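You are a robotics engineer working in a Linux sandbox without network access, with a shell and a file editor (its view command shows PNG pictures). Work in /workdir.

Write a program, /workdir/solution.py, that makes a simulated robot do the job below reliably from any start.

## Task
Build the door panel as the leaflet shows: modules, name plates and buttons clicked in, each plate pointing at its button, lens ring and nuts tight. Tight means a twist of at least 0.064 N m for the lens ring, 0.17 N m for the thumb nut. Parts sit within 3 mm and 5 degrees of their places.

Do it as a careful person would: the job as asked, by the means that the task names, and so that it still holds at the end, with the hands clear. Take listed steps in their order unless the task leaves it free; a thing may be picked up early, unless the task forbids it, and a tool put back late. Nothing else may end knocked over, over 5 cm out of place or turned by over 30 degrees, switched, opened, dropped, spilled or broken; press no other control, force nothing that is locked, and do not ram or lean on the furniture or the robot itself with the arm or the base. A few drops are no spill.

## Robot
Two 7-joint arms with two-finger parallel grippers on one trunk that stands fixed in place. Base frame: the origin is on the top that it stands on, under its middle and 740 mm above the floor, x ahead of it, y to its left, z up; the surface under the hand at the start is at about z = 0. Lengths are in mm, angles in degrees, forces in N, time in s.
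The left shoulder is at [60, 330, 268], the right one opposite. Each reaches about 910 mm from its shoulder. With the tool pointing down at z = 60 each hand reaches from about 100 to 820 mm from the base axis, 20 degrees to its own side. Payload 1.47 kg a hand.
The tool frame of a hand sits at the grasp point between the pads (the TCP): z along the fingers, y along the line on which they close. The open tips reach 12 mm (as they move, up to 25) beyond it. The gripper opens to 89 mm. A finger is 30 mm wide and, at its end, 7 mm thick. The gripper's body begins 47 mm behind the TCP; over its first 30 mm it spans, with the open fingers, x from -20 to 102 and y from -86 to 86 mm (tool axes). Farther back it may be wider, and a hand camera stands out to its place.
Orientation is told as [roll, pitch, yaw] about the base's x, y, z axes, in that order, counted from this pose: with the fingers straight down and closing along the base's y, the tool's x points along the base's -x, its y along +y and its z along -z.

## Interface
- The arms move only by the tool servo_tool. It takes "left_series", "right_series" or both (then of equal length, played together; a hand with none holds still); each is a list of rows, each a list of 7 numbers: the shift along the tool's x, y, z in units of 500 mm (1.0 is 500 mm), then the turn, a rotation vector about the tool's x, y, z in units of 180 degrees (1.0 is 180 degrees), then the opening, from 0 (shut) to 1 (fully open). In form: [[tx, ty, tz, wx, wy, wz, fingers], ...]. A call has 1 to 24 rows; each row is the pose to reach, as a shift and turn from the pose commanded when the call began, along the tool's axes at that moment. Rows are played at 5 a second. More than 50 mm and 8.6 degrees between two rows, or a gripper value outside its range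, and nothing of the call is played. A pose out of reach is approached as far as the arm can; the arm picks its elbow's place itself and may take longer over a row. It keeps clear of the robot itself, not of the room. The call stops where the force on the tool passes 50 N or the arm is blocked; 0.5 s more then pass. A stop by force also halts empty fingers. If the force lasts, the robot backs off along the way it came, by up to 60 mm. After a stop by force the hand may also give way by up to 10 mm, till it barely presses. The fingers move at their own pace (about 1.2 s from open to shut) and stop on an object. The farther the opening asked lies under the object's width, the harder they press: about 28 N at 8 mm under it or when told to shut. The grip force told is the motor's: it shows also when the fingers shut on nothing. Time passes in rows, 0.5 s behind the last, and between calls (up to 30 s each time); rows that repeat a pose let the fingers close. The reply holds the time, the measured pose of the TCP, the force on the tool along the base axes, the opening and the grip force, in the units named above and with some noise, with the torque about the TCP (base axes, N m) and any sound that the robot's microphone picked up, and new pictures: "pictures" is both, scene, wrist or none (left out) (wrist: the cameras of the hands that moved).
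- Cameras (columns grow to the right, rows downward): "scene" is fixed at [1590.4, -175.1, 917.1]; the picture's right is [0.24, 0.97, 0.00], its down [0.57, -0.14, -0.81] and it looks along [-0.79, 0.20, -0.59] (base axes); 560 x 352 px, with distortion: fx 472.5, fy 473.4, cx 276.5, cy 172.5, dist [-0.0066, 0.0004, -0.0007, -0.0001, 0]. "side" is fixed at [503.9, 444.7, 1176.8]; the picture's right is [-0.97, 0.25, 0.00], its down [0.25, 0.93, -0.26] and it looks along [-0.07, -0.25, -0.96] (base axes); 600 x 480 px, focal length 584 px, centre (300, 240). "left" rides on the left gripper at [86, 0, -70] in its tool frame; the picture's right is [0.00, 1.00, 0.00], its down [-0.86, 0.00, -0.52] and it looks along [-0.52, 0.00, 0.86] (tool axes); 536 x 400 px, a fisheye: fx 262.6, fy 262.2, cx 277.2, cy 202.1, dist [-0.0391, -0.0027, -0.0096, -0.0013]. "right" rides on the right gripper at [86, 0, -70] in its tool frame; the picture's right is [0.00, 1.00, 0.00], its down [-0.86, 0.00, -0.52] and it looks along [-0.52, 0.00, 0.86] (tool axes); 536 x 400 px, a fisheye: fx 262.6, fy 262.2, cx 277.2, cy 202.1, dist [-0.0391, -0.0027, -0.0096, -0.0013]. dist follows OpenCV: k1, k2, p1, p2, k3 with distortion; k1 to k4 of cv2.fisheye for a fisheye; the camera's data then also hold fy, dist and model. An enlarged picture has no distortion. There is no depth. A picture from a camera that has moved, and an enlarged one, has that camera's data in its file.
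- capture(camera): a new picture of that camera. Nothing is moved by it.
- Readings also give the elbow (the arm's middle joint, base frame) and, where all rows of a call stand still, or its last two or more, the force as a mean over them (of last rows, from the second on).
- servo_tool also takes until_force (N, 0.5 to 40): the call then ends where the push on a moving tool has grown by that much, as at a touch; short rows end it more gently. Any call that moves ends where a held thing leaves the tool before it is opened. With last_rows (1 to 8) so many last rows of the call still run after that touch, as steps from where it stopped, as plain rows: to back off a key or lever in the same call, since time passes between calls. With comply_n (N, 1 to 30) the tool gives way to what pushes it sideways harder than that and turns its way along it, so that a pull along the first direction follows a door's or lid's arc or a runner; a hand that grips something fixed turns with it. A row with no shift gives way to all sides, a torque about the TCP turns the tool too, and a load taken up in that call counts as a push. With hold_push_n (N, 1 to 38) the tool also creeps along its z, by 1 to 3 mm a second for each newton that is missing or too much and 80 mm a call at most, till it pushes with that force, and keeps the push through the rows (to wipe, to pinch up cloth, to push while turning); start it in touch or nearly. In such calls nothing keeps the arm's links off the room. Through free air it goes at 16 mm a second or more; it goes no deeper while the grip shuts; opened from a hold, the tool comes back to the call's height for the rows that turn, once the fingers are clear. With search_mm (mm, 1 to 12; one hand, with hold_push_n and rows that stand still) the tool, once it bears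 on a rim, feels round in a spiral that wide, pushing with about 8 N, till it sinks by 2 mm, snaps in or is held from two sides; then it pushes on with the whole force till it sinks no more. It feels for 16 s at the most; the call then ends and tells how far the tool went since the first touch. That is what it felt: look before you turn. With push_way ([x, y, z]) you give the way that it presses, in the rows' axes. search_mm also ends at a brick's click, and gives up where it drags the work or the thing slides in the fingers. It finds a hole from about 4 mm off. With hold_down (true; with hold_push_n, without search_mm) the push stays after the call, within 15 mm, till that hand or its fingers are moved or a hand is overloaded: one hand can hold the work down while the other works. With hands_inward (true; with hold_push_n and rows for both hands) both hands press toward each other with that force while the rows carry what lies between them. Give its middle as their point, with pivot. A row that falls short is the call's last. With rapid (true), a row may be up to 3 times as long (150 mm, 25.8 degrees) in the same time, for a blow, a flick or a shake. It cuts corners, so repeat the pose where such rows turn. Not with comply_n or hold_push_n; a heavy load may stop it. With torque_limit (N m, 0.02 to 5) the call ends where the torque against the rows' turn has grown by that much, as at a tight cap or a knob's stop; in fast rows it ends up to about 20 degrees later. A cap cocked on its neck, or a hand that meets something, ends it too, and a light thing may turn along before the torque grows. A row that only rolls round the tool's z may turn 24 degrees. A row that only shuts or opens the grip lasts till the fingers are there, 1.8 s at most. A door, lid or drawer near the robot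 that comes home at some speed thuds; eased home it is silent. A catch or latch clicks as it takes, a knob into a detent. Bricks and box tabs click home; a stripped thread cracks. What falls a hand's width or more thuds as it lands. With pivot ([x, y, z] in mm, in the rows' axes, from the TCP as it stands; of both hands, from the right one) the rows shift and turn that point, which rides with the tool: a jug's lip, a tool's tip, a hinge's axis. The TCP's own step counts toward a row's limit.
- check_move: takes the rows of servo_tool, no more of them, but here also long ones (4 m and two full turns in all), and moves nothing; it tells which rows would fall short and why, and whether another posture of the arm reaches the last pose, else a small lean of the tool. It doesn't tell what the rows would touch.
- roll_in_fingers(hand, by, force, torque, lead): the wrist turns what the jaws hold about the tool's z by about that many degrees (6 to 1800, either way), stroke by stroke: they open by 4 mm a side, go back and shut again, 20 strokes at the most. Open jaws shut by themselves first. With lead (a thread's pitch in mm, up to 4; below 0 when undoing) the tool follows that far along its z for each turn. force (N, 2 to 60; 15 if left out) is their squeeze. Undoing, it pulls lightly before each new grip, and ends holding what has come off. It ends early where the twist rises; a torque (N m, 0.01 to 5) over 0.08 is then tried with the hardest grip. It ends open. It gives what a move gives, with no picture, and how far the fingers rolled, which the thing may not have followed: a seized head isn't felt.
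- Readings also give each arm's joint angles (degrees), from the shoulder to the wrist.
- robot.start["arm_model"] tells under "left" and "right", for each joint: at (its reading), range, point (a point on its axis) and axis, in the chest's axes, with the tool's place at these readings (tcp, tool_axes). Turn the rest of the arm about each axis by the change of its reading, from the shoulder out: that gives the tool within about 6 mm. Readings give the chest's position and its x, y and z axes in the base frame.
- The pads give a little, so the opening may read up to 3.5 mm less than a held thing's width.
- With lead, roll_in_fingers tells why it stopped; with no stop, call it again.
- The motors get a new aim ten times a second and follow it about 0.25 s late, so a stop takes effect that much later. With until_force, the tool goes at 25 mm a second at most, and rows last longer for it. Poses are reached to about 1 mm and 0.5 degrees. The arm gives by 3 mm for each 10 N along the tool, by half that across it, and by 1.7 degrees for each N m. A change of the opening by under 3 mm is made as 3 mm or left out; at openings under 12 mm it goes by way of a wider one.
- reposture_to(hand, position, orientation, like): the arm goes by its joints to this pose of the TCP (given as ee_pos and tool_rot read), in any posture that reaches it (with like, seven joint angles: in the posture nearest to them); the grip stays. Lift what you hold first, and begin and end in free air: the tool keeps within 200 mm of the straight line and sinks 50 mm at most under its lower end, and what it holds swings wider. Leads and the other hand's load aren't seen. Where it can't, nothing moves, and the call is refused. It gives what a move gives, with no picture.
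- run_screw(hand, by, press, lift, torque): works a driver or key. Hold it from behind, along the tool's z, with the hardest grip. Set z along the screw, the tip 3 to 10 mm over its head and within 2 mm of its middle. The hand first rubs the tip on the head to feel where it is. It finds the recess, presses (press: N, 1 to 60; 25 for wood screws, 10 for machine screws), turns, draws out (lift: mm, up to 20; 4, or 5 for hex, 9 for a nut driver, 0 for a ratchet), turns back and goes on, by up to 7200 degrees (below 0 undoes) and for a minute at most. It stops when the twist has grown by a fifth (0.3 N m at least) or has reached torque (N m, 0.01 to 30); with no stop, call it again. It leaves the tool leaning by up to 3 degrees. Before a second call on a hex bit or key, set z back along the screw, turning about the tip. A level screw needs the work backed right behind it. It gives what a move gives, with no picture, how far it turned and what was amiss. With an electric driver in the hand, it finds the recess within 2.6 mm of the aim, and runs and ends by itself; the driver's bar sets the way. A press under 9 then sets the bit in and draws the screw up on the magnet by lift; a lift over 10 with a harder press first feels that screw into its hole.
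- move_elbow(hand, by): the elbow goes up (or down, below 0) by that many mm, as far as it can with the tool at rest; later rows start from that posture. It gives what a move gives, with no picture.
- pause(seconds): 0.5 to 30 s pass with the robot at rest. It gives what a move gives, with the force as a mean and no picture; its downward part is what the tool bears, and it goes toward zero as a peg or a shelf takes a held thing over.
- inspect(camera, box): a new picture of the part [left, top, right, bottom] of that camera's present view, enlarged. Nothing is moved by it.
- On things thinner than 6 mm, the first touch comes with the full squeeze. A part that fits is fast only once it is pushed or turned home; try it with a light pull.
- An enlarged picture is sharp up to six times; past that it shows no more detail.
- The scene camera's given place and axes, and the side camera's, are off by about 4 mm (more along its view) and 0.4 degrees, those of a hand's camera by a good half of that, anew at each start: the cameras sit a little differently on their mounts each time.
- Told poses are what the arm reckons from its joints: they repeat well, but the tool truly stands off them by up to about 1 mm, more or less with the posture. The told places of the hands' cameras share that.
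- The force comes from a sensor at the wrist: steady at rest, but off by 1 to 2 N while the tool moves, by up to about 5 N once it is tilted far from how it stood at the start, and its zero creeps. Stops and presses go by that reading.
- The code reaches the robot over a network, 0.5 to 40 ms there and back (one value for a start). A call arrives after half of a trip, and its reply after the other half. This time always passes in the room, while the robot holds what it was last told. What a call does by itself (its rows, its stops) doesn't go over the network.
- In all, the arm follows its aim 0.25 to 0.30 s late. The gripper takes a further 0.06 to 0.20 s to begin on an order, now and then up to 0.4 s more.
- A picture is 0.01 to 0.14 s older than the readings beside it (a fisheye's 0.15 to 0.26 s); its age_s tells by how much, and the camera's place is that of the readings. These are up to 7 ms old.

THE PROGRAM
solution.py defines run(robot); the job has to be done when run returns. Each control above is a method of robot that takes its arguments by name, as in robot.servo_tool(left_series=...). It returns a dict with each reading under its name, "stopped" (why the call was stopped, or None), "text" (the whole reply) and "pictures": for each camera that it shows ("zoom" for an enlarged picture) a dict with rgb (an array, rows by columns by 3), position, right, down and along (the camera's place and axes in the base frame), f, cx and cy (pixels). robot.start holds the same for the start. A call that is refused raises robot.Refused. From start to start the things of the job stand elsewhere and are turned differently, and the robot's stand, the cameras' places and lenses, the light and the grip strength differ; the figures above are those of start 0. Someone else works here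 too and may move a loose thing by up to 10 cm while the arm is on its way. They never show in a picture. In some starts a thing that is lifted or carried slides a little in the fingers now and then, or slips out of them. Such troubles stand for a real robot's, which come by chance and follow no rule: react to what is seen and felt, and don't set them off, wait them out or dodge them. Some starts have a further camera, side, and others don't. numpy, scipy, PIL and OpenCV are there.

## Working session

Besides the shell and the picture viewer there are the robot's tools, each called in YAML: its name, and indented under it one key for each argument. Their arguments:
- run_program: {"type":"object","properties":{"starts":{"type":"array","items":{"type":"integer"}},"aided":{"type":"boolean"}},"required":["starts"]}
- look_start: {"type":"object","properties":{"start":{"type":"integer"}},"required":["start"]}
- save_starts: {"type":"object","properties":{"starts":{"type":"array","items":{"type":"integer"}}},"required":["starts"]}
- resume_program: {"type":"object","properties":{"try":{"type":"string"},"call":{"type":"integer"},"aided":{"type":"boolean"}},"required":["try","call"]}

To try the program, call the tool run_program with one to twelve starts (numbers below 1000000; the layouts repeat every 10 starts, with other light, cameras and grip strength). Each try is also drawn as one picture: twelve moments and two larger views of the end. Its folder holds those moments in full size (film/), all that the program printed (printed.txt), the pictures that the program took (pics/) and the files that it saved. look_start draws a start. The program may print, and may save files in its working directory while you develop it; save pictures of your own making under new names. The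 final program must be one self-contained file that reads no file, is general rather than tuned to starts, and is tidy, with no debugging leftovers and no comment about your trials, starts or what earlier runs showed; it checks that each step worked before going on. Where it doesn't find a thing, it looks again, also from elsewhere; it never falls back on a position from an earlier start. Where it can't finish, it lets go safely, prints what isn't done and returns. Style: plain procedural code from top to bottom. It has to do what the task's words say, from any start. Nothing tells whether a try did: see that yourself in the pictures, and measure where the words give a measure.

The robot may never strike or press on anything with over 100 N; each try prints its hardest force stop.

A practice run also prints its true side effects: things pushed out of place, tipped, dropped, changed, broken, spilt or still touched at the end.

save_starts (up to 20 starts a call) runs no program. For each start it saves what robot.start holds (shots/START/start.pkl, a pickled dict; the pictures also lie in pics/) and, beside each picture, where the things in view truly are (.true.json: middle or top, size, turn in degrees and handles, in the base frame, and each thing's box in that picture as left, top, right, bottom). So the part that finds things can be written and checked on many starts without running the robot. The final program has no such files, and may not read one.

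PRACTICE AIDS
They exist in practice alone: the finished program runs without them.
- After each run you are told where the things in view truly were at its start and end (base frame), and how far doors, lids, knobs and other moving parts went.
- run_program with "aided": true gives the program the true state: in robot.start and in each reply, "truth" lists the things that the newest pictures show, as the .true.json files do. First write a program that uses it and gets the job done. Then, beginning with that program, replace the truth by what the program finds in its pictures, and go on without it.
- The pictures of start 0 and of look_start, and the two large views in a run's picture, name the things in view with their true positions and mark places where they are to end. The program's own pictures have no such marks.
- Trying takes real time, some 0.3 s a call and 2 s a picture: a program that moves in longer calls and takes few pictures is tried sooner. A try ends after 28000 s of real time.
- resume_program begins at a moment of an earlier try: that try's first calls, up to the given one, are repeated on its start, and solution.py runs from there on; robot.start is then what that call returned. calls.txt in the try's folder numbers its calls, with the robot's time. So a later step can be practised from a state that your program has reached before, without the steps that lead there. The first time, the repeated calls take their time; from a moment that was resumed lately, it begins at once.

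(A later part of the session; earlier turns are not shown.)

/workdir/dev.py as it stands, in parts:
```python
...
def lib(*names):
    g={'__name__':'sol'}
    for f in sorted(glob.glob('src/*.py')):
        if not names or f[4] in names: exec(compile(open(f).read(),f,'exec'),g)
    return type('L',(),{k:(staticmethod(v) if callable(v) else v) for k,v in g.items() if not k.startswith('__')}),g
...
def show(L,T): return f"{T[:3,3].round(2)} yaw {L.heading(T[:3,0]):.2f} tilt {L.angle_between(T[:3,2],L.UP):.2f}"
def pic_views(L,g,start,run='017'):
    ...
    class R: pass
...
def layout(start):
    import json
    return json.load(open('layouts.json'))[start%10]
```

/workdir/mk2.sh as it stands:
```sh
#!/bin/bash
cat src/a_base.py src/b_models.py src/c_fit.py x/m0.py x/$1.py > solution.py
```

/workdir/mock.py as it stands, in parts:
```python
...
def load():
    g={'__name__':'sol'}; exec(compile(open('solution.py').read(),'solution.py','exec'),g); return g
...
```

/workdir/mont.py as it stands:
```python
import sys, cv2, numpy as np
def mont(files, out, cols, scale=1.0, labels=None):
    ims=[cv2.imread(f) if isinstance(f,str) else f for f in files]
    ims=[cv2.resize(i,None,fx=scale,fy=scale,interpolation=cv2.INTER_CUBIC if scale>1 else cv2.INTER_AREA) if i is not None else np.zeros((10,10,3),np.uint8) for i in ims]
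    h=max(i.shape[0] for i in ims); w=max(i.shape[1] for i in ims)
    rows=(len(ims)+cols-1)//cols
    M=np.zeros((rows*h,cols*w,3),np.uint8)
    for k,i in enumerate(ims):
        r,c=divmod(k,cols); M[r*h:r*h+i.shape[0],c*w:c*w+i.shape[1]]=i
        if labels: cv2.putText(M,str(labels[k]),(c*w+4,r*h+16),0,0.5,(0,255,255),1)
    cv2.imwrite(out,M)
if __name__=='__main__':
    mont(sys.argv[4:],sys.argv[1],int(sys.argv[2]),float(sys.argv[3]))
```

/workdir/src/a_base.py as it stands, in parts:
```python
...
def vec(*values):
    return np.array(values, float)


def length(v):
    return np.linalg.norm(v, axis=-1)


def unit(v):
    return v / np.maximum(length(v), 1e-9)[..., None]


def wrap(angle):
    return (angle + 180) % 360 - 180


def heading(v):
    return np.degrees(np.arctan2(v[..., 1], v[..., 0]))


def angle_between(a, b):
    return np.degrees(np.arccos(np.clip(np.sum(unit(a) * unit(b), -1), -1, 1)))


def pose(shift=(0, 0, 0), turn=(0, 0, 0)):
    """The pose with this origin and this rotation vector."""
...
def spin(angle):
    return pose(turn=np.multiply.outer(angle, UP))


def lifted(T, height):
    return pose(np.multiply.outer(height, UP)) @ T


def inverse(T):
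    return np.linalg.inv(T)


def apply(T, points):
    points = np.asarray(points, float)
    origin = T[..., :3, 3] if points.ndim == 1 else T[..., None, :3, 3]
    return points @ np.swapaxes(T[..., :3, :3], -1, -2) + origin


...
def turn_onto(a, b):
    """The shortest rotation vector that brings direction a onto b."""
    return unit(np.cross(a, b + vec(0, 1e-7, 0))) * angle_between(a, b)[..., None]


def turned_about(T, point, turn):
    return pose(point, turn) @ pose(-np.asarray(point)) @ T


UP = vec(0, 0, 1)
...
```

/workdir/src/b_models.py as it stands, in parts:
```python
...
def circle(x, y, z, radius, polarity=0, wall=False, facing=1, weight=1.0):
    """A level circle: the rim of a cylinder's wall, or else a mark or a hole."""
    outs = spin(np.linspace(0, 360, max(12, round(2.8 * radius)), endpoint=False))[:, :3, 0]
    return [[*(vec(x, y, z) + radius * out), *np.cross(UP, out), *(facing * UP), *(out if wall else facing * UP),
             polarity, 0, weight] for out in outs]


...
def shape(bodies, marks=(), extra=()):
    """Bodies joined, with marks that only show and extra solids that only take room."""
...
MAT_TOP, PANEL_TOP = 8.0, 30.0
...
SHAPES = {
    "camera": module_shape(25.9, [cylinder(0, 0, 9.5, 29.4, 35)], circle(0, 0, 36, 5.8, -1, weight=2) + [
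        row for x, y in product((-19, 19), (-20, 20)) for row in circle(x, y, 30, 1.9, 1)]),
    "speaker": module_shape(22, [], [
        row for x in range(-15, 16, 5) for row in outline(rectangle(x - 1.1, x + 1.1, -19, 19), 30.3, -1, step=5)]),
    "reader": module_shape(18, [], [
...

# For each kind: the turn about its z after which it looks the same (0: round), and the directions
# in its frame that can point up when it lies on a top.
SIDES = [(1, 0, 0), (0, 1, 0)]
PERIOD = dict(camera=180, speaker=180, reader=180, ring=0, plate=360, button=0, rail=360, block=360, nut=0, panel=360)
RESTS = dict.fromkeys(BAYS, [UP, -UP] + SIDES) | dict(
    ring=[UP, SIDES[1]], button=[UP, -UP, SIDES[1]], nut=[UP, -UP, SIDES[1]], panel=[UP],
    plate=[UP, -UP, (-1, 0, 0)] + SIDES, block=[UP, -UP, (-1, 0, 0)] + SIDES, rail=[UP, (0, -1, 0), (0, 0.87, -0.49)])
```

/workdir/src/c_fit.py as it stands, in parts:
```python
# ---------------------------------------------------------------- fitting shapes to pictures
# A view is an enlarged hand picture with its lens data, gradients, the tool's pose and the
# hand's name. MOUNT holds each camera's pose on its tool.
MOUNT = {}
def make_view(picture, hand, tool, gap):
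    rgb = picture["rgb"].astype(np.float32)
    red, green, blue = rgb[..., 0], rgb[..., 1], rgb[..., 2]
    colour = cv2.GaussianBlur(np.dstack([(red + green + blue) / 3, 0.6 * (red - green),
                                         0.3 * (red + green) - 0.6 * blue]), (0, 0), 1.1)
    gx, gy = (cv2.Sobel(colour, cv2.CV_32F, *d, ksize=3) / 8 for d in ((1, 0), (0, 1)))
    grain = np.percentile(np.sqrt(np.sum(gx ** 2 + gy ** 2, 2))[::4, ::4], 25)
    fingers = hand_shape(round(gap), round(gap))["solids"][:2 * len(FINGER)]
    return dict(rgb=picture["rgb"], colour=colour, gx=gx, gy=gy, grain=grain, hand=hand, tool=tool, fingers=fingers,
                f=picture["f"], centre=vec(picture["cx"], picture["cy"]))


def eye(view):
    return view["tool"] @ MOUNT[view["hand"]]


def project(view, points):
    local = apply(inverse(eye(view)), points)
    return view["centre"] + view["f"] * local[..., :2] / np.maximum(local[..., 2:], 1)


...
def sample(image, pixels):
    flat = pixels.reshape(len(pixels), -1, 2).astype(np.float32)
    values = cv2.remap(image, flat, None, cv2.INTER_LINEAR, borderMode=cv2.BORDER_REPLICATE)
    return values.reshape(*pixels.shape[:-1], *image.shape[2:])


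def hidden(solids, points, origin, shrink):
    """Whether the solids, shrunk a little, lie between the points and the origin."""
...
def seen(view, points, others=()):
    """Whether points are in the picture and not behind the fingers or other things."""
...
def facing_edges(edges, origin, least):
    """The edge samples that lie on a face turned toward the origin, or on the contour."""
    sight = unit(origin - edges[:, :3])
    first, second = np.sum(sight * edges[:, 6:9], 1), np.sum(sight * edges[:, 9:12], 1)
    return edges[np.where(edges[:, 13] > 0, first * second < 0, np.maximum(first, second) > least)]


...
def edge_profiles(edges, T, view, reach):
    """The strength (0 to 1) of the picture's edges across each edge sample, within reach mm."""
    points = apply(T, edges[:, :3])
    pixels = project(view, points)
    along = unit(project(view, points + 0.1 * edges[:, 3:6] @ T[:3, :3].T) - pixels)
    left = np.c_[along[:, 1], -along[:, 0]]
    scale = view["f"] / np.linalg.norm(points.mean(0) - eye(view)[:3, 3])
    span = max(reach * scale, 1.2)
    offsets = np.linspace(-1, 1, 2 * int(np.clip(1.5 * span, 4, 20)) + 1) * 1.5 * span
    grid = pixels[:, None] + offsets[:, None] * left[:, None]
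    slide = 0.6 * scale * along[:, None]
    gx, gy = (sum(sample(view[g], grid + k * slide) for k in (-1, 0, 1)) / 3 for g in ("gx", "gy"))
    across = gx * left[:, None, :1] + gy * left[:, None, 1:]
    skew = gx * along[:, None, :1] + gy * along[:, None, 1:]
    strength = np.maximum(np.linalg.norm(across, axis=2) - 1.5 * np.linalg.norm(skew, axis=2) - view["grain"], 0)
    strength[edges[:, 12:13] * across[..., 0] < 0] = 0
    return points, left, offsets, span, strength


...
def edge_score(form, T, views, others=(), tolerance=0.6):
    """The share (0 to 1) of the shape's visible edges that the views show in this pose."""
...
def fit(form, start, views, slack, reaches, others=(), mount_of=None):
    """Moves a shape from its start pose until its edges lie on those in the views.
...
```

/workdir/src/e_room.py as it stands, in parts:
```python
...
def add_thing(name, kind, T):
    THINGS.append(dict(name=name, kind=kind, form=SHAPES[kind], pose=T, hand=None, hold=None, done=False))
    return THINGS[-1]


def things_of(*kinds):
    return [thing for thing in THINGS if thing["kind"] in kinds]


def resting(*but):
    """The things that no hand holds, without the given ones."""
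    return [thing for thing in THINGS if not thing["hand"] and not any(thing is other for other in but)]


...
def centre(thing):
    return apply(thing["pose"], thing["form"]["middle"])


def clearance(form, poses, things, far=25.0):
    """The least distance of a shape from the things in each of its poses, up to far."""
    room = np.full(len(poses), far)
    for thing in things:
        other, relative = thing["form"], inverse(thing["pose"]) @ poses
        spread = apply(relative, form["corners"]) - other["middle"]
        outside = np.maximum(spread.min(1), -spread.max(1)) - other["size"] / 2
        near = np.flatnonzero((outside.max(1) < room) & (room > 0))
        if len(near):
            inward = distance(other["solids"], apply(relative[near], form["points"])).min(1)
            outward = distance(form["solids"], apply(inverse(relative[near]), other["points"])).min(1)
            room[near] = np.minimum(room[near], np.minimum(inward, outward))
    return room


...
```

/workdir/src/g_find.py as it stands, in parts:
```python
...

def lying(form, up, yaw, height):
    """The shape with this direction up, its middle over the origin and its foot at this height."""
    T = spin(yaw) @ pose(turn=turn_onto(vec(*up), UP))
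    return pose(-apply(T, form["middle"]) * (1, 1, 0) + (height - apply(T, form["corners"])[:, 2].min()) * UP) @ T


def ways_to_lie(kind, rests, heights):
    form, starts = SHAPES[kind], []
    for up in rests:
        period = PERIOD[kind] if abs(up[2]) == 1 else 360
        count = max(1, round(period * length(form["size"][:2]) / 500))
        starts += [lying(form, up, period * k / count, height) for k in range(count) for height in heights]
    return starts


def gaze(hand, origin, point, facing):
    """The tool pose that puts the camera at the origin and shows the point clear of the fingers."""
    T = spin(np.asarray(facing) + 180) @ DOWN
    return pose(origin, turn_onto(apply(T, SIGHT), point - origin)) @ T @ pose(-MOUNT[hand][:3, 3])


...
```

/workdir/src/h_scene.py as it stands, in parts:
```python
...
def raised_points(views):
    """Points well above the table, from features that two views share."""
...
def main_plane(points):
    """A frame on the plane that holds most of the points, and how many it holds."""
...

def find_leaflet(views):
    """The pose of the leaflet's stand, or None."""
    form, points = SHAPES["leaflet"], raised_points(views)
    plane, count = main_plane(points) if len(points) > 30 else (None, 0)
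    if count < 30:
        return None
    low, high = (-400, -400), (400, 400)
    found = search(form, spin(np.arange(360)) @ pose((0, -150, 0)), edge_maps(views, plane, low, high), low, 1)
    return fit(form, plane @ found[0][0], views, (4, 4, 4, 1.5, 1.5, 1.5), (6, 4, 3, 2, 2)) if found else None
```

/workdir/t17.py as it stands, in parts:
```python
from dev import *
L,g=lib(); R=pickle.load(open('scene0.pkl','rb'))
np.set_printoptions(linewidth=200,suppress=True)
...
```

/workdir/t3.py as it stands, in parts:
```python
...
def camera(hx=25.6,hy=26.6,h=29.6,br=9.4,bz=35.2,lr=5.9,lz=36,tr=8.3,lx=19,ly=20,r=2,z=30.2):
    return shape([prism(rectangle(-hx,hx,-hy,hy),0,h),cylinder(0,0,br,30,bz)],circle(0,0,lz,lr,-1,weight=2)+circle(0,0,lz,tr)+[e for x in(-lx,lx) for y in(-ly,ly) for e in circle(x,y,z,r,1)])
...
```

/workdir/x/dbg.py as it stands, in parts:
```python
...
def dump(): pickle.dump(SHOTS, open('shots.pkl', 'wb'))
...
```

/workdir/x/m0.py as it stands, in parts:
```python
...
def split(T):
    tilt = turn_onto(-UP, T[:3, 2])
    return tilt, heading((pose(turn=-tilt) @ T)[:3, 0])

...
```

```bash
cd /workdir && python3 - <<'E'
s=open('src/g_find.py').read()
rest=s[s.index('def lying('):]
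head='''

# ---------------------------------------------------------------- searching a plane
# The views are laid onto planes at several heights. Edges that really lie at a height fall
# together there, and a shape is sought by summing them along its own edges.

CELL, LEVEL = 1.5, 4.0
AROUND = np.array(list(product((-1, 0, 1), repeat=3)))


def cells(low, high):
    xs, ys = np.meshgrid(*(np.arange(a, b, CELL) for a, b in zip(low, high)))
    return np.dstack([xs, ys, 0 * xs])


def shown_cells(view, points, others):
    coarse = points[::6, ::6]
    shown = seen(view, coarse.reshape(-1, 3), others).reshape(coarse.shape[:2])
    shown = np.kron(ndimage.binary_erosion(shown, border_value=1), np.ones((6, 6), int))
    return shown[:points.shape[0], :points.shape[1]]


def edge_maps(views, plane, grid, others=()):
    """A function that gives, for a height and one of 8 directions, how well the views show such edges."""
    @lru_cache(maxsize=None)
    def field(level):
        total, count = np.zeros(grid.shape[:2], np.complex64), np.full(grid.shape[:2], 0.4, np.float32)
        points = apply(plane, grid + level * LEVEL * UP)
        for view in views:
            shown = shown_cells(view, points, others)
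            for window in ndimage.find_objects(shown):
                image = sample(view["colour"], project(view, points[window]))
                slope = (cv2.Sobel(image, cv2.CV_32F, 1, 0) + 1j * cv2.Sobel(image, cv2.CV_32F, 0, 1)) / 8
                doubled = np.sum(slope ** 2, 2)
                strength = np.sqrt(np.abs(doubled)) + 1e-3
                total[window] += shown[window] * doubled / strength / (
                    cv2.dilate(strength, np.ones((5, 5))) + 1 + 2 * view["grain"])
                count[window] += shown[window]
        return total / count

    @lru_cache(maxsize=None)
    def layer(level, direction):
        return (-120 * np.real(field(level) * np.exp(-1j * np.pi / 4 * direction))).astype(np.int16)

    return layer


def top_edges(form, T, count):
    """Some of the edge samples that show from above, with rare directions favoured: points, directions."""
    above = apply(inverse(T), T[:3, 3] + 1e5 * UP)
    edges = facing_edges(form["edges"], above, 0.5)
    edges = edges[~hidden(form["solids"], edges[:, :3], above, 0.5)]
    directions = np.round(heading(edges[:, 3:6] @ T[:3, :3].T) / 22.5).astype(int) % 8
    shares = np.cumsum(edges[:, 14] / np.bincount(directions)[directions] ** 0.5)
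    chosen = np.searchsorted(shares, (np.arange(count) + 0.5) / count * shares[-1])
    return apply(T, edges[chosen, :3]), directions[chosen].tolist()


def search(form, starts, layer, grid, filled=None):
    """The likeliest places of a shape, each a shift of one of its start poses, with their scores.

    filled tells how likely something lies in each cell: it should under the shape, and not around it.
    """
    height, width = grid.shape[:2]
    best, which = np.full((height, width), -9999, np.int16), np.zeros((height, width), int)
    filled = None if filled is None else (200 * filled).astype(np.int16)
    for k, T in enumerate(starts):
        points, directions = top_edges(form, T, 80)
        maps = [layer(round(z / LEVEL), direction) for z, direction in zip(points[:, 2], directions)]
        if filled is not None:
            signs = AROUND[(np.abs(AROUND @ T[2, :3]) < 0.6) & AROUND.any(1)][:8]
            probes = [signs * (form["size"] / 2 + margin) for margin in (-4, 12)]
            points = np.r_[points, apply(T, form["middle"] + np.concatenate(probes))]
            maps += [filled] * len(signs) + [-filled // 2] * len(signs)
        total = np.zeros_like(best)
        for image, (x, y) in zip(maps, np.round(points[:, :2] / CELL).astype(int).tolist()):
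            total[max(0, -y):max(0, height - y), max(0, -x):max(0, width - x)] += image[
                max(0, y):max(0, height + y), max(0, x):max(0, width + x)]
        which[total > best] = k
        best = np.maximum(best, total)
    peaks = np.argwhere((best == ndimage.maximum_filter(best, int(form["size"].min() / CELL) | 1)) & (best > 1200))
    peaks = sorted(map(tuple, peaks), key=lambda cell: -best[cell])
    return [(pose(grid[cell]) @ starts[which[cell]], best[cell] / 9600) for cell in peaks[:150]]


'''
a=rest.index('def gaze(')
open('src/g_find.py','w').write(head+rest[:a].rstrip()+'\n')
look='''

# ---------------------------------------------------------------- looking

SIGHT = unit(vec(-0.23, 0, 1))
BEARINGS = {"left": (-68, 65), "right": (8, 60)}


'''+rest[a:]
open('src/g_look.py','w').write(look)
s=open('src/h_scene.py').read()
s=s[:s.index('def find_leaflet')]+'''def find_leaflet(views):
    """The pose of the leaflet's stand, or None."""
    form, points = SHAPES["leaflet"], raised_points(views)
    plane, count = main_plane(points) if len(points) > 30 else (None, 0)
    if count < 30:
        return None
    grid = cells((-400, -400), (400, 400))
    found = search(form, spin(np.arange(360)) @ pose((0, -150, 0)), edge_maps(views, plane, grid), grid)
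    return fit(form, plane @ found[0][0], views, (4, 4, 4, 1.5, 1.5, 1.5), (6, 4, 3, 2, 2)) if found else None


def find_panel(views):
    """The pose of the panel's chassis on its mat, or None."""
    form, grid, others = SHAPES["panel"], cells((100, -400), (800, 400)), things_of("leaflet")
    found = search(form, ways_to_lie("panel", UP, [MAT_TOP]), edge_maps(views, pose(), grid, others), grid)
    slack = (5, 5, 0.1, 0.05, 0.05, 2)
    fits = [fit(SHAPES["station"], T, views, slack, (12, 9, 6, 4, 3, 2), others) for T, _ in found[:3]]
    scores = [edge_score(SHAPES["station"], T, views, others, 2.5) for T in fits]
    return fits[np.argmax(scores)] if max(scores, default=0) > 0.35 else None


def panel():
    return things_of("panel")[0]


def screens(*but):
    """The things that can hide a part from a camera."""
    return [thing for thing in resting(*but) if thing["kind"] not in ("table", "mat")]


def mat_rim(points):
    """How far points in the panel's frame lie outside the mat, seen from above."""
    return np.max(np.abs(points[..., :2] - SHAPES["mat"]["middle"][:2]) - SHAPES["mat"]["size"][:2] / 2, -1)


def clutter(views, grid, others):
    """How unlike the bare mat or table (0 to 1) each cell of a grid in the panel's frame looks."""
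    rim = mat_rim(grid)
    points, maps = apply(panel()["pose"], grid - MAT_TOP * (rim > 0)[..., None] * UP), []
    for view in views:
        shown = (shown_cells(view, points, others) > 0) & (np.abs(rim) > 4)
        image = np.log(cv2.GaussianBlur(sample(view["rgb"], project(view, points)).astype(np.float32), (0, 0), 1) + 8)
        image = np.dstack([150 * image.mean(2), 500 * np.diff(image, axis=2)])
        for ground in (shown & (rim < 0), shown & (rim > 0)):
            image[ground] -= np.median(image[ground], 0) if ground.any() else 0
        image = np.clip(image * shown[..., None] + 128, 0, 255).astype(np.uint8)
        bare = cv2.resize(cv2.medianBlur(image[::3, ::3].copy(), 27), image.shape[1::-1])
        maps.append(np.where(shown, length(image.astype(np.float32) - bare), np.inf))
    count = np.isfinite(maps).sum(0)
    typical = np.take_along_axis(np.sort(maps, 0), count[None] // 2, 0)[0]
    return np.where(count > 0, np.clip(typical / 16 - 0.6, 0, 1), 0.3)


def propped(form, T):
    """The pose tilted as if the shape lay across the mat's rim."""
    points = apply(T, form["corners"])
    ground = MAT_TOP * (mat_rim(apply(inverse(panel()["pose"]), points)) < 0)
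    foot = vec(*points.mean(0)[:2], points[:, 2].min())
    x, y, height = np.linalg.lstsq(np.c_[(points - foot)[:, :2], np.ones(len(points))], ground, rcond=None)[0]
    return lifted(turned_about(T, foot, turn_onto(UP, vec(-x, -y, 1))), height - foot[2])


def colour_at(point, views):
    pixels = np.concatenate([sample(view["rgb"], project(view, point + 2.5 * AROUND)) for view in views])
    red, green, blue = np.median(pixels, 0) + 1.0
    return "green" if green > 1.25 * red else "yellow" if red > 1.7 * blue else "white"


def views_of(point, views, others):
    near = sorted(views, key=lambda view: length(eye(view)[:3, 3] - point) / view["f"])
    return [view for view in near if seen(view, point[None], others)[0]][:4]


def sightings(kind, layer, grid, filled=None):
    """Likely poses of a kind of part, as one list for each way to lie."""
    return [[panel()["pose"] @ T for T, _ in search(SHAPES[kind], ways_to_lie(kind, up, (-MAT_TOP, 0)), layer, grid, filled)]
            for up in RESTS[kind]]


def best_pose(name, sighted, views, others, tries):
    """The best fit, with its score, among the first sightings that no known thing explains."""
    kind, best = name.split()[-1], (0.0, None)
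    form = SHAPES[kind]
    for poses in filter(len, sighted):
        for T in np.array(poses)[clearance(form, np.array(poses), others) > -3][:tries]:
            middle = apply(T, form["middle"])
            near = views_of(middle, views, others)
            if not near or (kind == "plate" and colour_at(middle, near) not in name):
                continue
            starts = [T, turned_about(T, middle, 180 * UP)][:1 + (kind in ("plate", "block"))]
            starts += [S for S in (propped(form, S) for S in starts) if np.abs(S - T)[2].max() > 0.02]
            for start in starts:
                S = fit(form, start, near, (3, 3, 3, 8, 8, 8), (3, 2, 1.5, 1, 0.8), others)
                score = edge_score(form, S, near, others, 0.8)
                if score > best[0] and clearance(form, S[None], others)[0] > -3:
                    best = (score, S)
    return best
'''
open('src/h_scene.py','w').write(s)
s=open('src/g_find.py').read()
s=s[:s.index('def ways_to_lie')]+'''def ways_to_lie(kind, up, heights):
    form, period = SHAPES[kind], PERIOD[kind] if abs(up[2]) == 1 else 360
    count = max(1, round(period * length(form["size"][:2]) / 500))
    return [lying(form, up, period * k / count, height) for k in range(count) for height in heights]
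'''
open('src/g_find.py','w').write(s)
s=open('src/e_room.py').read().replace("(room > 0))","(room > -3))"); open('src/e_room.py','w').write(s)
s=open('src/b_models.py').read()
s=s.replace('''
# For each kind: the turn''','''SHAPES["station"] = shape([(SHAPES[kind]["edges"], SHAPES[kind]["solids"]) for kind in ("panel", "mat")])

# For each kind: the turn''')
open('src/b_models.py','w').write(s)
E
cat > t15.py <<'E'
import sys,time
from dev import *
L,g=lib(); R=pickle.load(open('scene0.pkl','rb')); OUT={}
KIND={'side':'rail','end':'block','camera':'camera','speaker':'speaker','reader':'reader','lens':'ring','white':'white plate','yellow':'yellow plate','green':'green plate','call':'button','thumb':'nut'}
NAMES=['camera','speaker','reader','block','block','rail','rail','ring','yellow plate','green plate','white plate','nut','nut','button','button','button']
for s in map(int,sys.argv[1:]):
    V=pic_views(L,g,s); T,P=R[s]; lf=L.add_thing('leaflet','leaflet',T); t=time.time()
    P=L.find_panel(V); ST=L.SHAPES['station']; sc=L.edge_score(ST,P,V,[lf],2.5)
    for h in L.HANDS: Q=L.fit(ST,P,[v for v in V if v['hand']==h],(3,3,.1,.05,.05,1),(4,3,2,1.5,1,1),[lf],h)
    P=L.fit(ST,P,V,(3,3,.1,.05,.05,1),(2,1.5,1,1),[lf])
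    for h in L.HANDS: Q=L.fit(ST,P,[v for v in V if v['hand']==h],(.1,.1,.1,.05,.05,.05),(2,1.5,1,1),[lf],h)
    pn=L.add_thing('panel','panel',P); L.add_thing('mat','mat',P); print('==',s,show(L,P),round(sc,2),round(time.time()-t,1))
    grid=L.cells((-590,-245),(590,330)); oth=L.screens()
    layer=L.edge_maps(V,P,grid,oth); filled=L.clutter(V,grid,oth); tr=layout(s); S={}; row=[]
    for name in NAMES:
        kind=name.split()[-1]
        if kind not in S: S[kind]=L.sightings(kind,layer,grid,filled)
        e,T=L.best_pose(name,S[kind],V,L.screens(),4)
        if T is None: row.append(name+':NONE'); continue
        th=L.add_thing(name,kind,T); m=L.centre(th)
        near=min([x for x in tr if KIND[x['name'].split()[0]]==name],key=lambda x:L.length(m-x['centre'])); d=L.length(m-near['centre'])
        tilt=L.angle_between(T[:3,2],L.UP); dy=L.wrap(L.heading(T[:3,0])-near['yaw']); per=L.PERIOD[kind]; dy=(dy+per/2)%per-per/2 if per else 0
        bad=d>5 or abs(tilt-near['tilt'])>10 or (abs(dy)>8 and near['tilt']<45)
        row.append(f"{name[:3]}:{e:.2f}"+(f"[!!d{d:.0f} tilt{tilt:.0f}/{near['tilt']} dy{dy:.0f}]" if bad else ''))
    print(' '.join(row),round(time.time()-t))
    pickle.dump(([(x['name'],x['kind'],x['pose']) for x in L.THINGS],dict(L.MOUNT)),open(f'cand{s}.pkl','wb'))
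E
export OMP_NUM_THREADS=1; python3 t15.py 30 31 32 33 34 > o1.txt 2>&1 & python3 t15.py 36 37 39 35 38 > o2.txt 2>&1; wait; cat o1.txt o2.txt
```

```text
== 30 [424.64  -0.52   7.99] yaw 134.97 tilt 0.04 0.42 6.2
cam:0.65 spe:0.77 rea:0.63[!!d2 tilt179/0 dy-0] blo:0.54 blo:0.52[!!d9 tilt179/0 dy180] rai:0.63 rai:0.51[!!d15 tilt93/0 dy180] rin:0.70 yel:0.61 gre:0.42 whi:0.49[!!d1 tilt178/0 dy1] nut:0.49 nut:0.42[!!d177 tilt87/0 dy0] but:0.49 but:0.48 but:0.43[!!d1 tilt178/0 dy0] 67
== 31 [424.7   -0.63   7.99] yaw 134.71 tilt 0.01 0.46 5.5
cam:0.72 spe:0.76 rea:0.69[!!d2 tilt178/0 dy-0] blo:0.58 blo:0.52 rai:0.60 rai:0.59 rin:0.76 yel:0.61 gre:0.58 whi:0.43 nut:0.45 nut:0.42[!!d159 tilt178/0 dy0] but:0.49 but:0.46 but:0.35[!!d610 tilt90/0 dy0] 61
== 32 [423.96   1.     7.99] yaw 134.92 tilt 0.02 0.58 5.2
cam:0.73 spe:0.78 rea:0.74 blo:0.58 blo:0.55 rai:0.75 rai:0.75 rin:0.78 yel:0.61 gre:0.54 whi:0.53[!!d3 tilt11/21 dy-1] nut:0.58 nut:0.49[!!d367 tilt92/10 dy0] but:0.48[!!d77 tilt3/0 dy0] but:0.48 but:0.47 63
== 33 [387.82 -37.62   7.96] yaw 134.60 tilt 0.01 0.47 5.6
cam:0.65[!!d3 tilt179/0 dy0] spe:0.50[!!d268 tilt178/19 dy-38] rea:0.49[!!d278 tilt179/0 dy38] blo:0.54 blo:0.48 rai:0.52 rai:0.56 rin:0.78 yel:0.61[!!d2 tilt177/0 dy180] gre:0.56 whi:0.49 nut:0.54 nut:0.43[!!d123 tilt179/0 dy0] but:0.49 but:0.47[!!d582 tilt92/0 dy0] but:0.46[!!d564 tilt90/0 dy0] 61
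== 34 [424.05 -71.38   8.03] yaw 134.86 tilt 0.04 0.55 5.5
cam:0.71 spe:0.70[!!d2 tilt179/0 dy0] rea:0.69[!!d2 tilt179/0 dy-1] blo:0.56 blo:0.52 rai:0.65 rai:0.71 rin:0.76 yel:0.69[!!d0 tilt178/0 dy-180] gre:0.52[!!d1 tilt178/0 dy-178] whi:0.62 nut:0.51 nut:0.50 but:0.49 but:0.47 but:0.45 62
== 36 [423.31 -70.84   8.1 ] yaw 135.06 tilt 0.08 0.6 6.1
cam:0.73 spe:0.79 rea:0.74 blo:0.51 blo:0.50[!!d323 tilt94/16 dy7] rai:0.46[!!d5 tilt7/0 dy180] rai:0.41[!!d284 tilt118/0 dy-59] rin:0.80 yel:0.71[!!d1 tilt180/0 dy-180] gre:0.53 whi:0.46[!!d705 tilt176/0 dy-93] nut:0.59 nut:0.45[!!d162 tilt177/0 dy0] but:0.50 but:0.48 but:0.46[!!d66 tilt2/0 dy0] 67
== 37 [423.68  -1.42   7.92] yaw 134.82 tilt 0.02 0.58 5.9
cam:0.71 spe:0.71 rea:0.68 blo:0.56 blo:0.46 rai:0.61 rai:0.64 rin:0.73 yel:0.58 gre:0.53 whi:0.53 nut:0.52 nut:0.49 but:0.50 but:0.44 but:0.38[!!d648 tilt90/0 dy0] 63
== 39 [423.   -70.85   8.  ] yaw 135.00 tilt 0.04 0.46 5.0
cam:0.59[!!d2 tilt5/0 dy-90] spe:0.71 rea:0.64 blo:0.50 blo:0.41[!!d11 tilt8/10 dy180] rai:0.63 rai:0.71 rin:0.76 yel:0.64[!!d2 tilt180/0 dy-179] gre:0.37 whi:0.46 nut:0.56 nut:0.41[!!d144 tilt178/0 dy0] but:0.48 but:0.43 but:0.38[!!d46 tilt1/0 dy0] 63
== 35 [425.03   0.78   8.02] yaw 135.00 tilt 0.01 0.51 5.5
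cam:0.26[!!d459 tilt94/0 dy-75] spe:0.22[!!d728 tilt88/0 dy81] rea:0.25[!!d713 tilt179/0 dy-47] blo:0.40[!!d9 tilt7/8 dy180] blo:0.35[!!d152 tilt91/8 dy157] rai:0.74 rai:0.76 rin:0.47[!!d338 tilt89/0 dy0] yel:0.59 gre:0.48 whi:0.41[!!d227 tilt92/0 dy38] nut:0.57 nut:0.37 but:0.47 but:0.46 but:0.43 59
== 38 [424.98  -0.85   7.99] yaw 135.09 tilt 0.02 0.6 5.1
cam:0.59[!!d2 tilt3/0 dy90] spe:0.74 rea:0.72 blo:0.57 blo:0.48[!!d2 tilt179/0 dy-0] rai:0.53 rai:0.51 rin:0.73 yel:0.58 gre:0.40[!!d2 tilt84/0 dy177] whi:0.62 nut:0.55 nut:0.44 but:0.48 but:0.47 but:0.45 63
```

```bash
cd /workdir && python3 - <<'E'
s=open('src/c_fit.py').read()
s=s.replace("return dict(rgb=picture[\"rgb\"], colour=colour, gx=gx, gy=gy, grain=grain, hand=hand, tool=tool, fingers=fingers,\n                f=picture[\"f\"], centre=vec(picture[\"cx\"], picture[\"cy\"]))",
"return dict(rgb=picture[\"rgb\"], colour=colour, grain=grain, hand=hand, tool=tool, fingers=fingers, f=picture[\"f\"],\n                centre=vec(picture[\"cx\"], picture[\"cy\"]))")
a=s.index("    slide = 0.6 * scale"); b=s.index("    strength = np.maximum(np.linalg.norm(across")
s=s[:a]+'''    slide = max(0.6 * scale, 1)
    behind, here, ahead = (sample(view["colour"], grid + k * slide * along[:, None]) for k in (-1, 0, 1))
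    across = np.gradient(behind + here + ahead, axis=1) / (3 * (offsets[1] - offsets[0]))
    skew = (ahead - behind) / (2 * slide)
'''+s[b:]
s=s.replace("lens data, gradients, the tool's pose","lens data, the tool's pose")
open('src/c_fit.py','w').write(s)
s=open('src/h_scene.py').read()
s=s.replace("""        image = np.clip(image * shown[..., None] + 128, 0, 255).astype(np.uint8)
        bare = cv2.resize(cv2.medianBlur(image[::3, ::3].copy(), 27), image.shape[1::-1])
        maps.append(np.where(shown, length(image.astype(np.float32) - bare), np.inf))
""","""        image = image * shown[..., None] + 128
        image -= cv2.resize(cv2.medianBlur(np.clip(image[::3, ::3], 0, 255).astype(np.uint8), 27), image.shape[1::-1])
        image[..., 0] = np.maximum(image[..., 0], 0.4 * image[..., 0])  # shadows count less
        maps.append(np.where(shown, length(image), np.inf))
""").replace("np.clip(typical / 16 - 0.6, 0, 1)","np.clip(typical / 12 - 0.6, 0, 1)")
s=s.replace('''def propped(form, T):''','''def footprints(things, grid, margin):
    """The cells of a grid in the panel's frame that lie under the things, or within a margin of them."""
    covered = np.zeros(grid.shape[:2], np.uint8)
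    for thing in things:
        for body in thing["form"]["solids"]:
            corners = apply(inverse(panel()["pose"]) @ thing["pose"], body["corners"]) - grid[0, 0]
            cv2.fillConvexPoly(covered, cv2.convexHull(np.round(corners[:, :2] / CELL).astype(np.int32)), 1)
    return cv2.distanceTransform(1 - covered, cv2.DIST_L2, 5) * CELL <= margin


def blobs(filled, grid):
    """For each patch of clutter that no known thing explains: its window in the grid, its cells' places."""
    patches = cv2.morphologyEx((filled > 0.5).astype(np.uint8), cv2.MORPH_CLOSE, np.ones((7, 7)))
    labels = ndimage.label(ndimage.binary_opening(patches & ~footprints(screens(), grid, 6), np.ones((5, 5))))[0]
    return [grid[window][labels[window] == k + 1] for k, window in enumerate(ndimage.find_objects(labels))]


def propped(form, T):''')
open('src/h_scene.py','w').write(s)
E
cat > t18.py <<'E'
import sys,time
from dev import *
L,g=lib(); ims=[]
for s in range(30,40):
    V=pic_views(L,g,s); th,M=pickle.load(open(f'cand{s}.pkl','rb')); L.MOUNT.update(M)
    for n,k,T in th:
        if k in('leaflet','panel','mat'): L.add_thing(n,k,T)
    grid=L.cells((-590,-245),(590,330)); t=time.time(); f=L.clutter(V,grid,L.screens()); B=L.blobs(f,grid)
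    im=cv2.cvtColor((f*150).astype(np.uint8),8)
    for b in B:
        ij=((b[:,:2]-grid[0,0,:2])/1.5).round().astype(int); im[ij[:,1],ij[:,0],2]=255
    for x in layout(s):
        p=(L.apply(L.inverse(L.panel()['pose']),x['centre'])[:2]-grid[0,0,:2])/1.5; cv2.circle(im,tuple(p.round().astype(int).tolist()),2,(0,255,0),-1)
    print(s,len(B),round(time.time()-t,1),round(L.edge_score(L.SHAPES['panel'],L.panel()['pose'],V,L.things_of('leaflet'),.8),2)); ims.append(im[::-1])
mont(ims,'v/m.png',2,0.9)
E
python3 t18.py
```

```text
30 34 0.9 0.62
31 35 0.9 0.57
32 43 0.9 0.63
33 30 0.9 0.6
34 38 0.8 0.59
35 44 0.9 0.62
36 38 0.9 0.68
37 40 0.9 0.61
38 37 0.9 0.57
39 53 0.9 0.62
```

View /workdir/v/m.png

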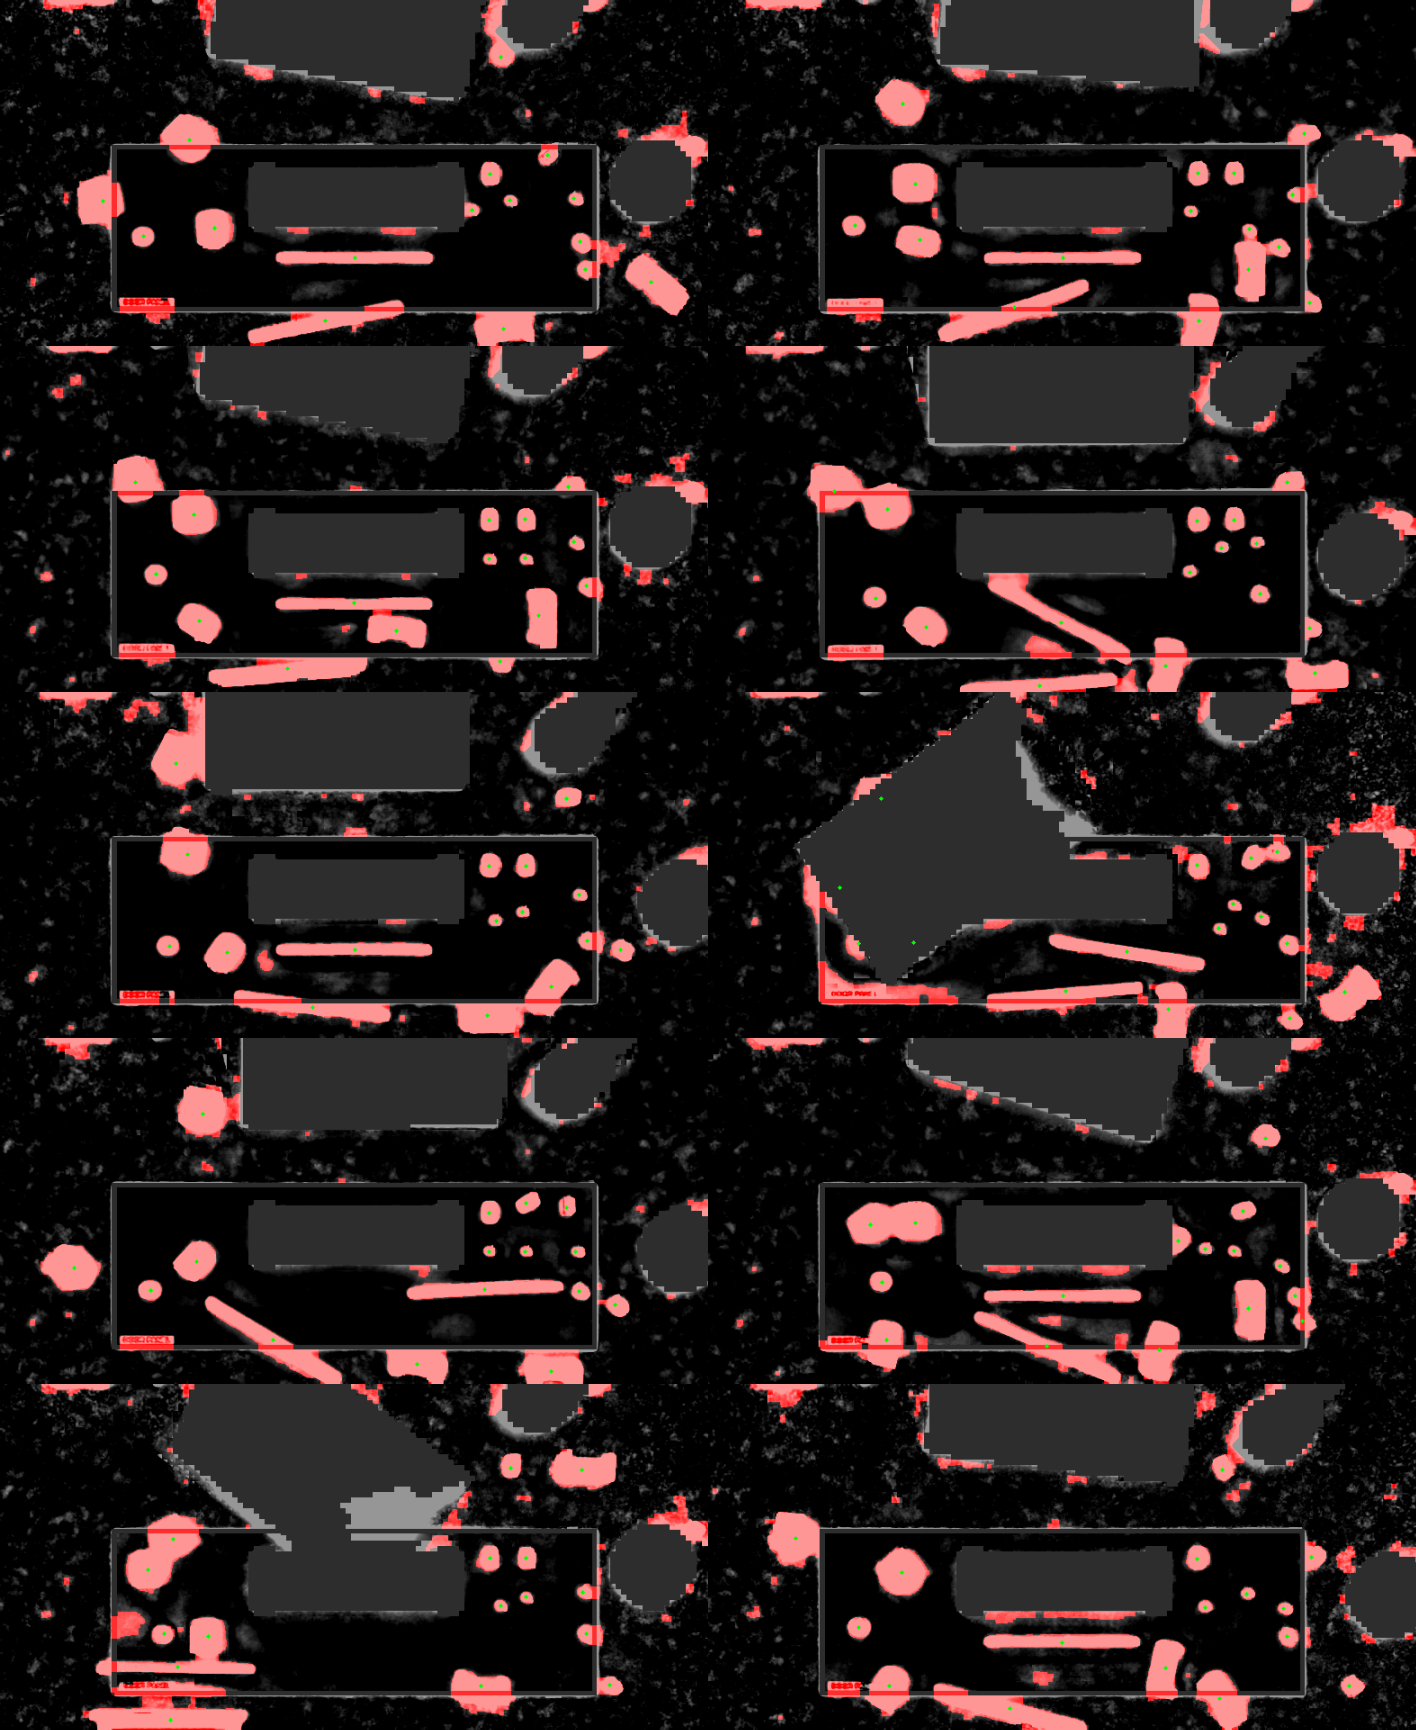

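```bash
cd /workdir && python3 - <<'E'
s=open('src/h_scene.py').read()
s=s.replace("np.clip(typical / 12 - 0.6, 0, 1)","np.clip(typical / np.where(rim < 0, 15, 36) - 0.6, 0, 1)")
a=s.index("def blobs("); b=s.index("def propped(")
s=s[:a]+'''def blobs(filled, grid, least):
    """The cells of each patch of clutter that no known thing explains and that has this area at least."""
    patches = cv2.morphologyEx((filled > 0.5).astype(np.uint8), cv2.MORPH_CLOSE, np.ones((7, 7)))
    labels, count = ndimage.label(ndimage.binary_opening(patches & ~footprints(screens(), grid, 5), np.ones((4, 4))))
    found = (grid[labels == k + 1] for k in range(count))
    return [blob for blob in found if len(blob) * CELL ** 2 >= least]


'''+s[b:]
open('src/h_scene.py','w').write(s)
E
sed -i 's/L.blobs(f,grid)/L.blobs(f,grid,130)/; s/mont(ims,.v\/m.png.,2,0.9)/mont(ims,"v\/m.png",3,0.6)/' t18.py; python3 t18.py | cut -d' ' -f1,2 | xargs
```

```text
30 21 31 19 32 20 33 19 34 18 35 20 36 19 37 20 38 20 39 21
```

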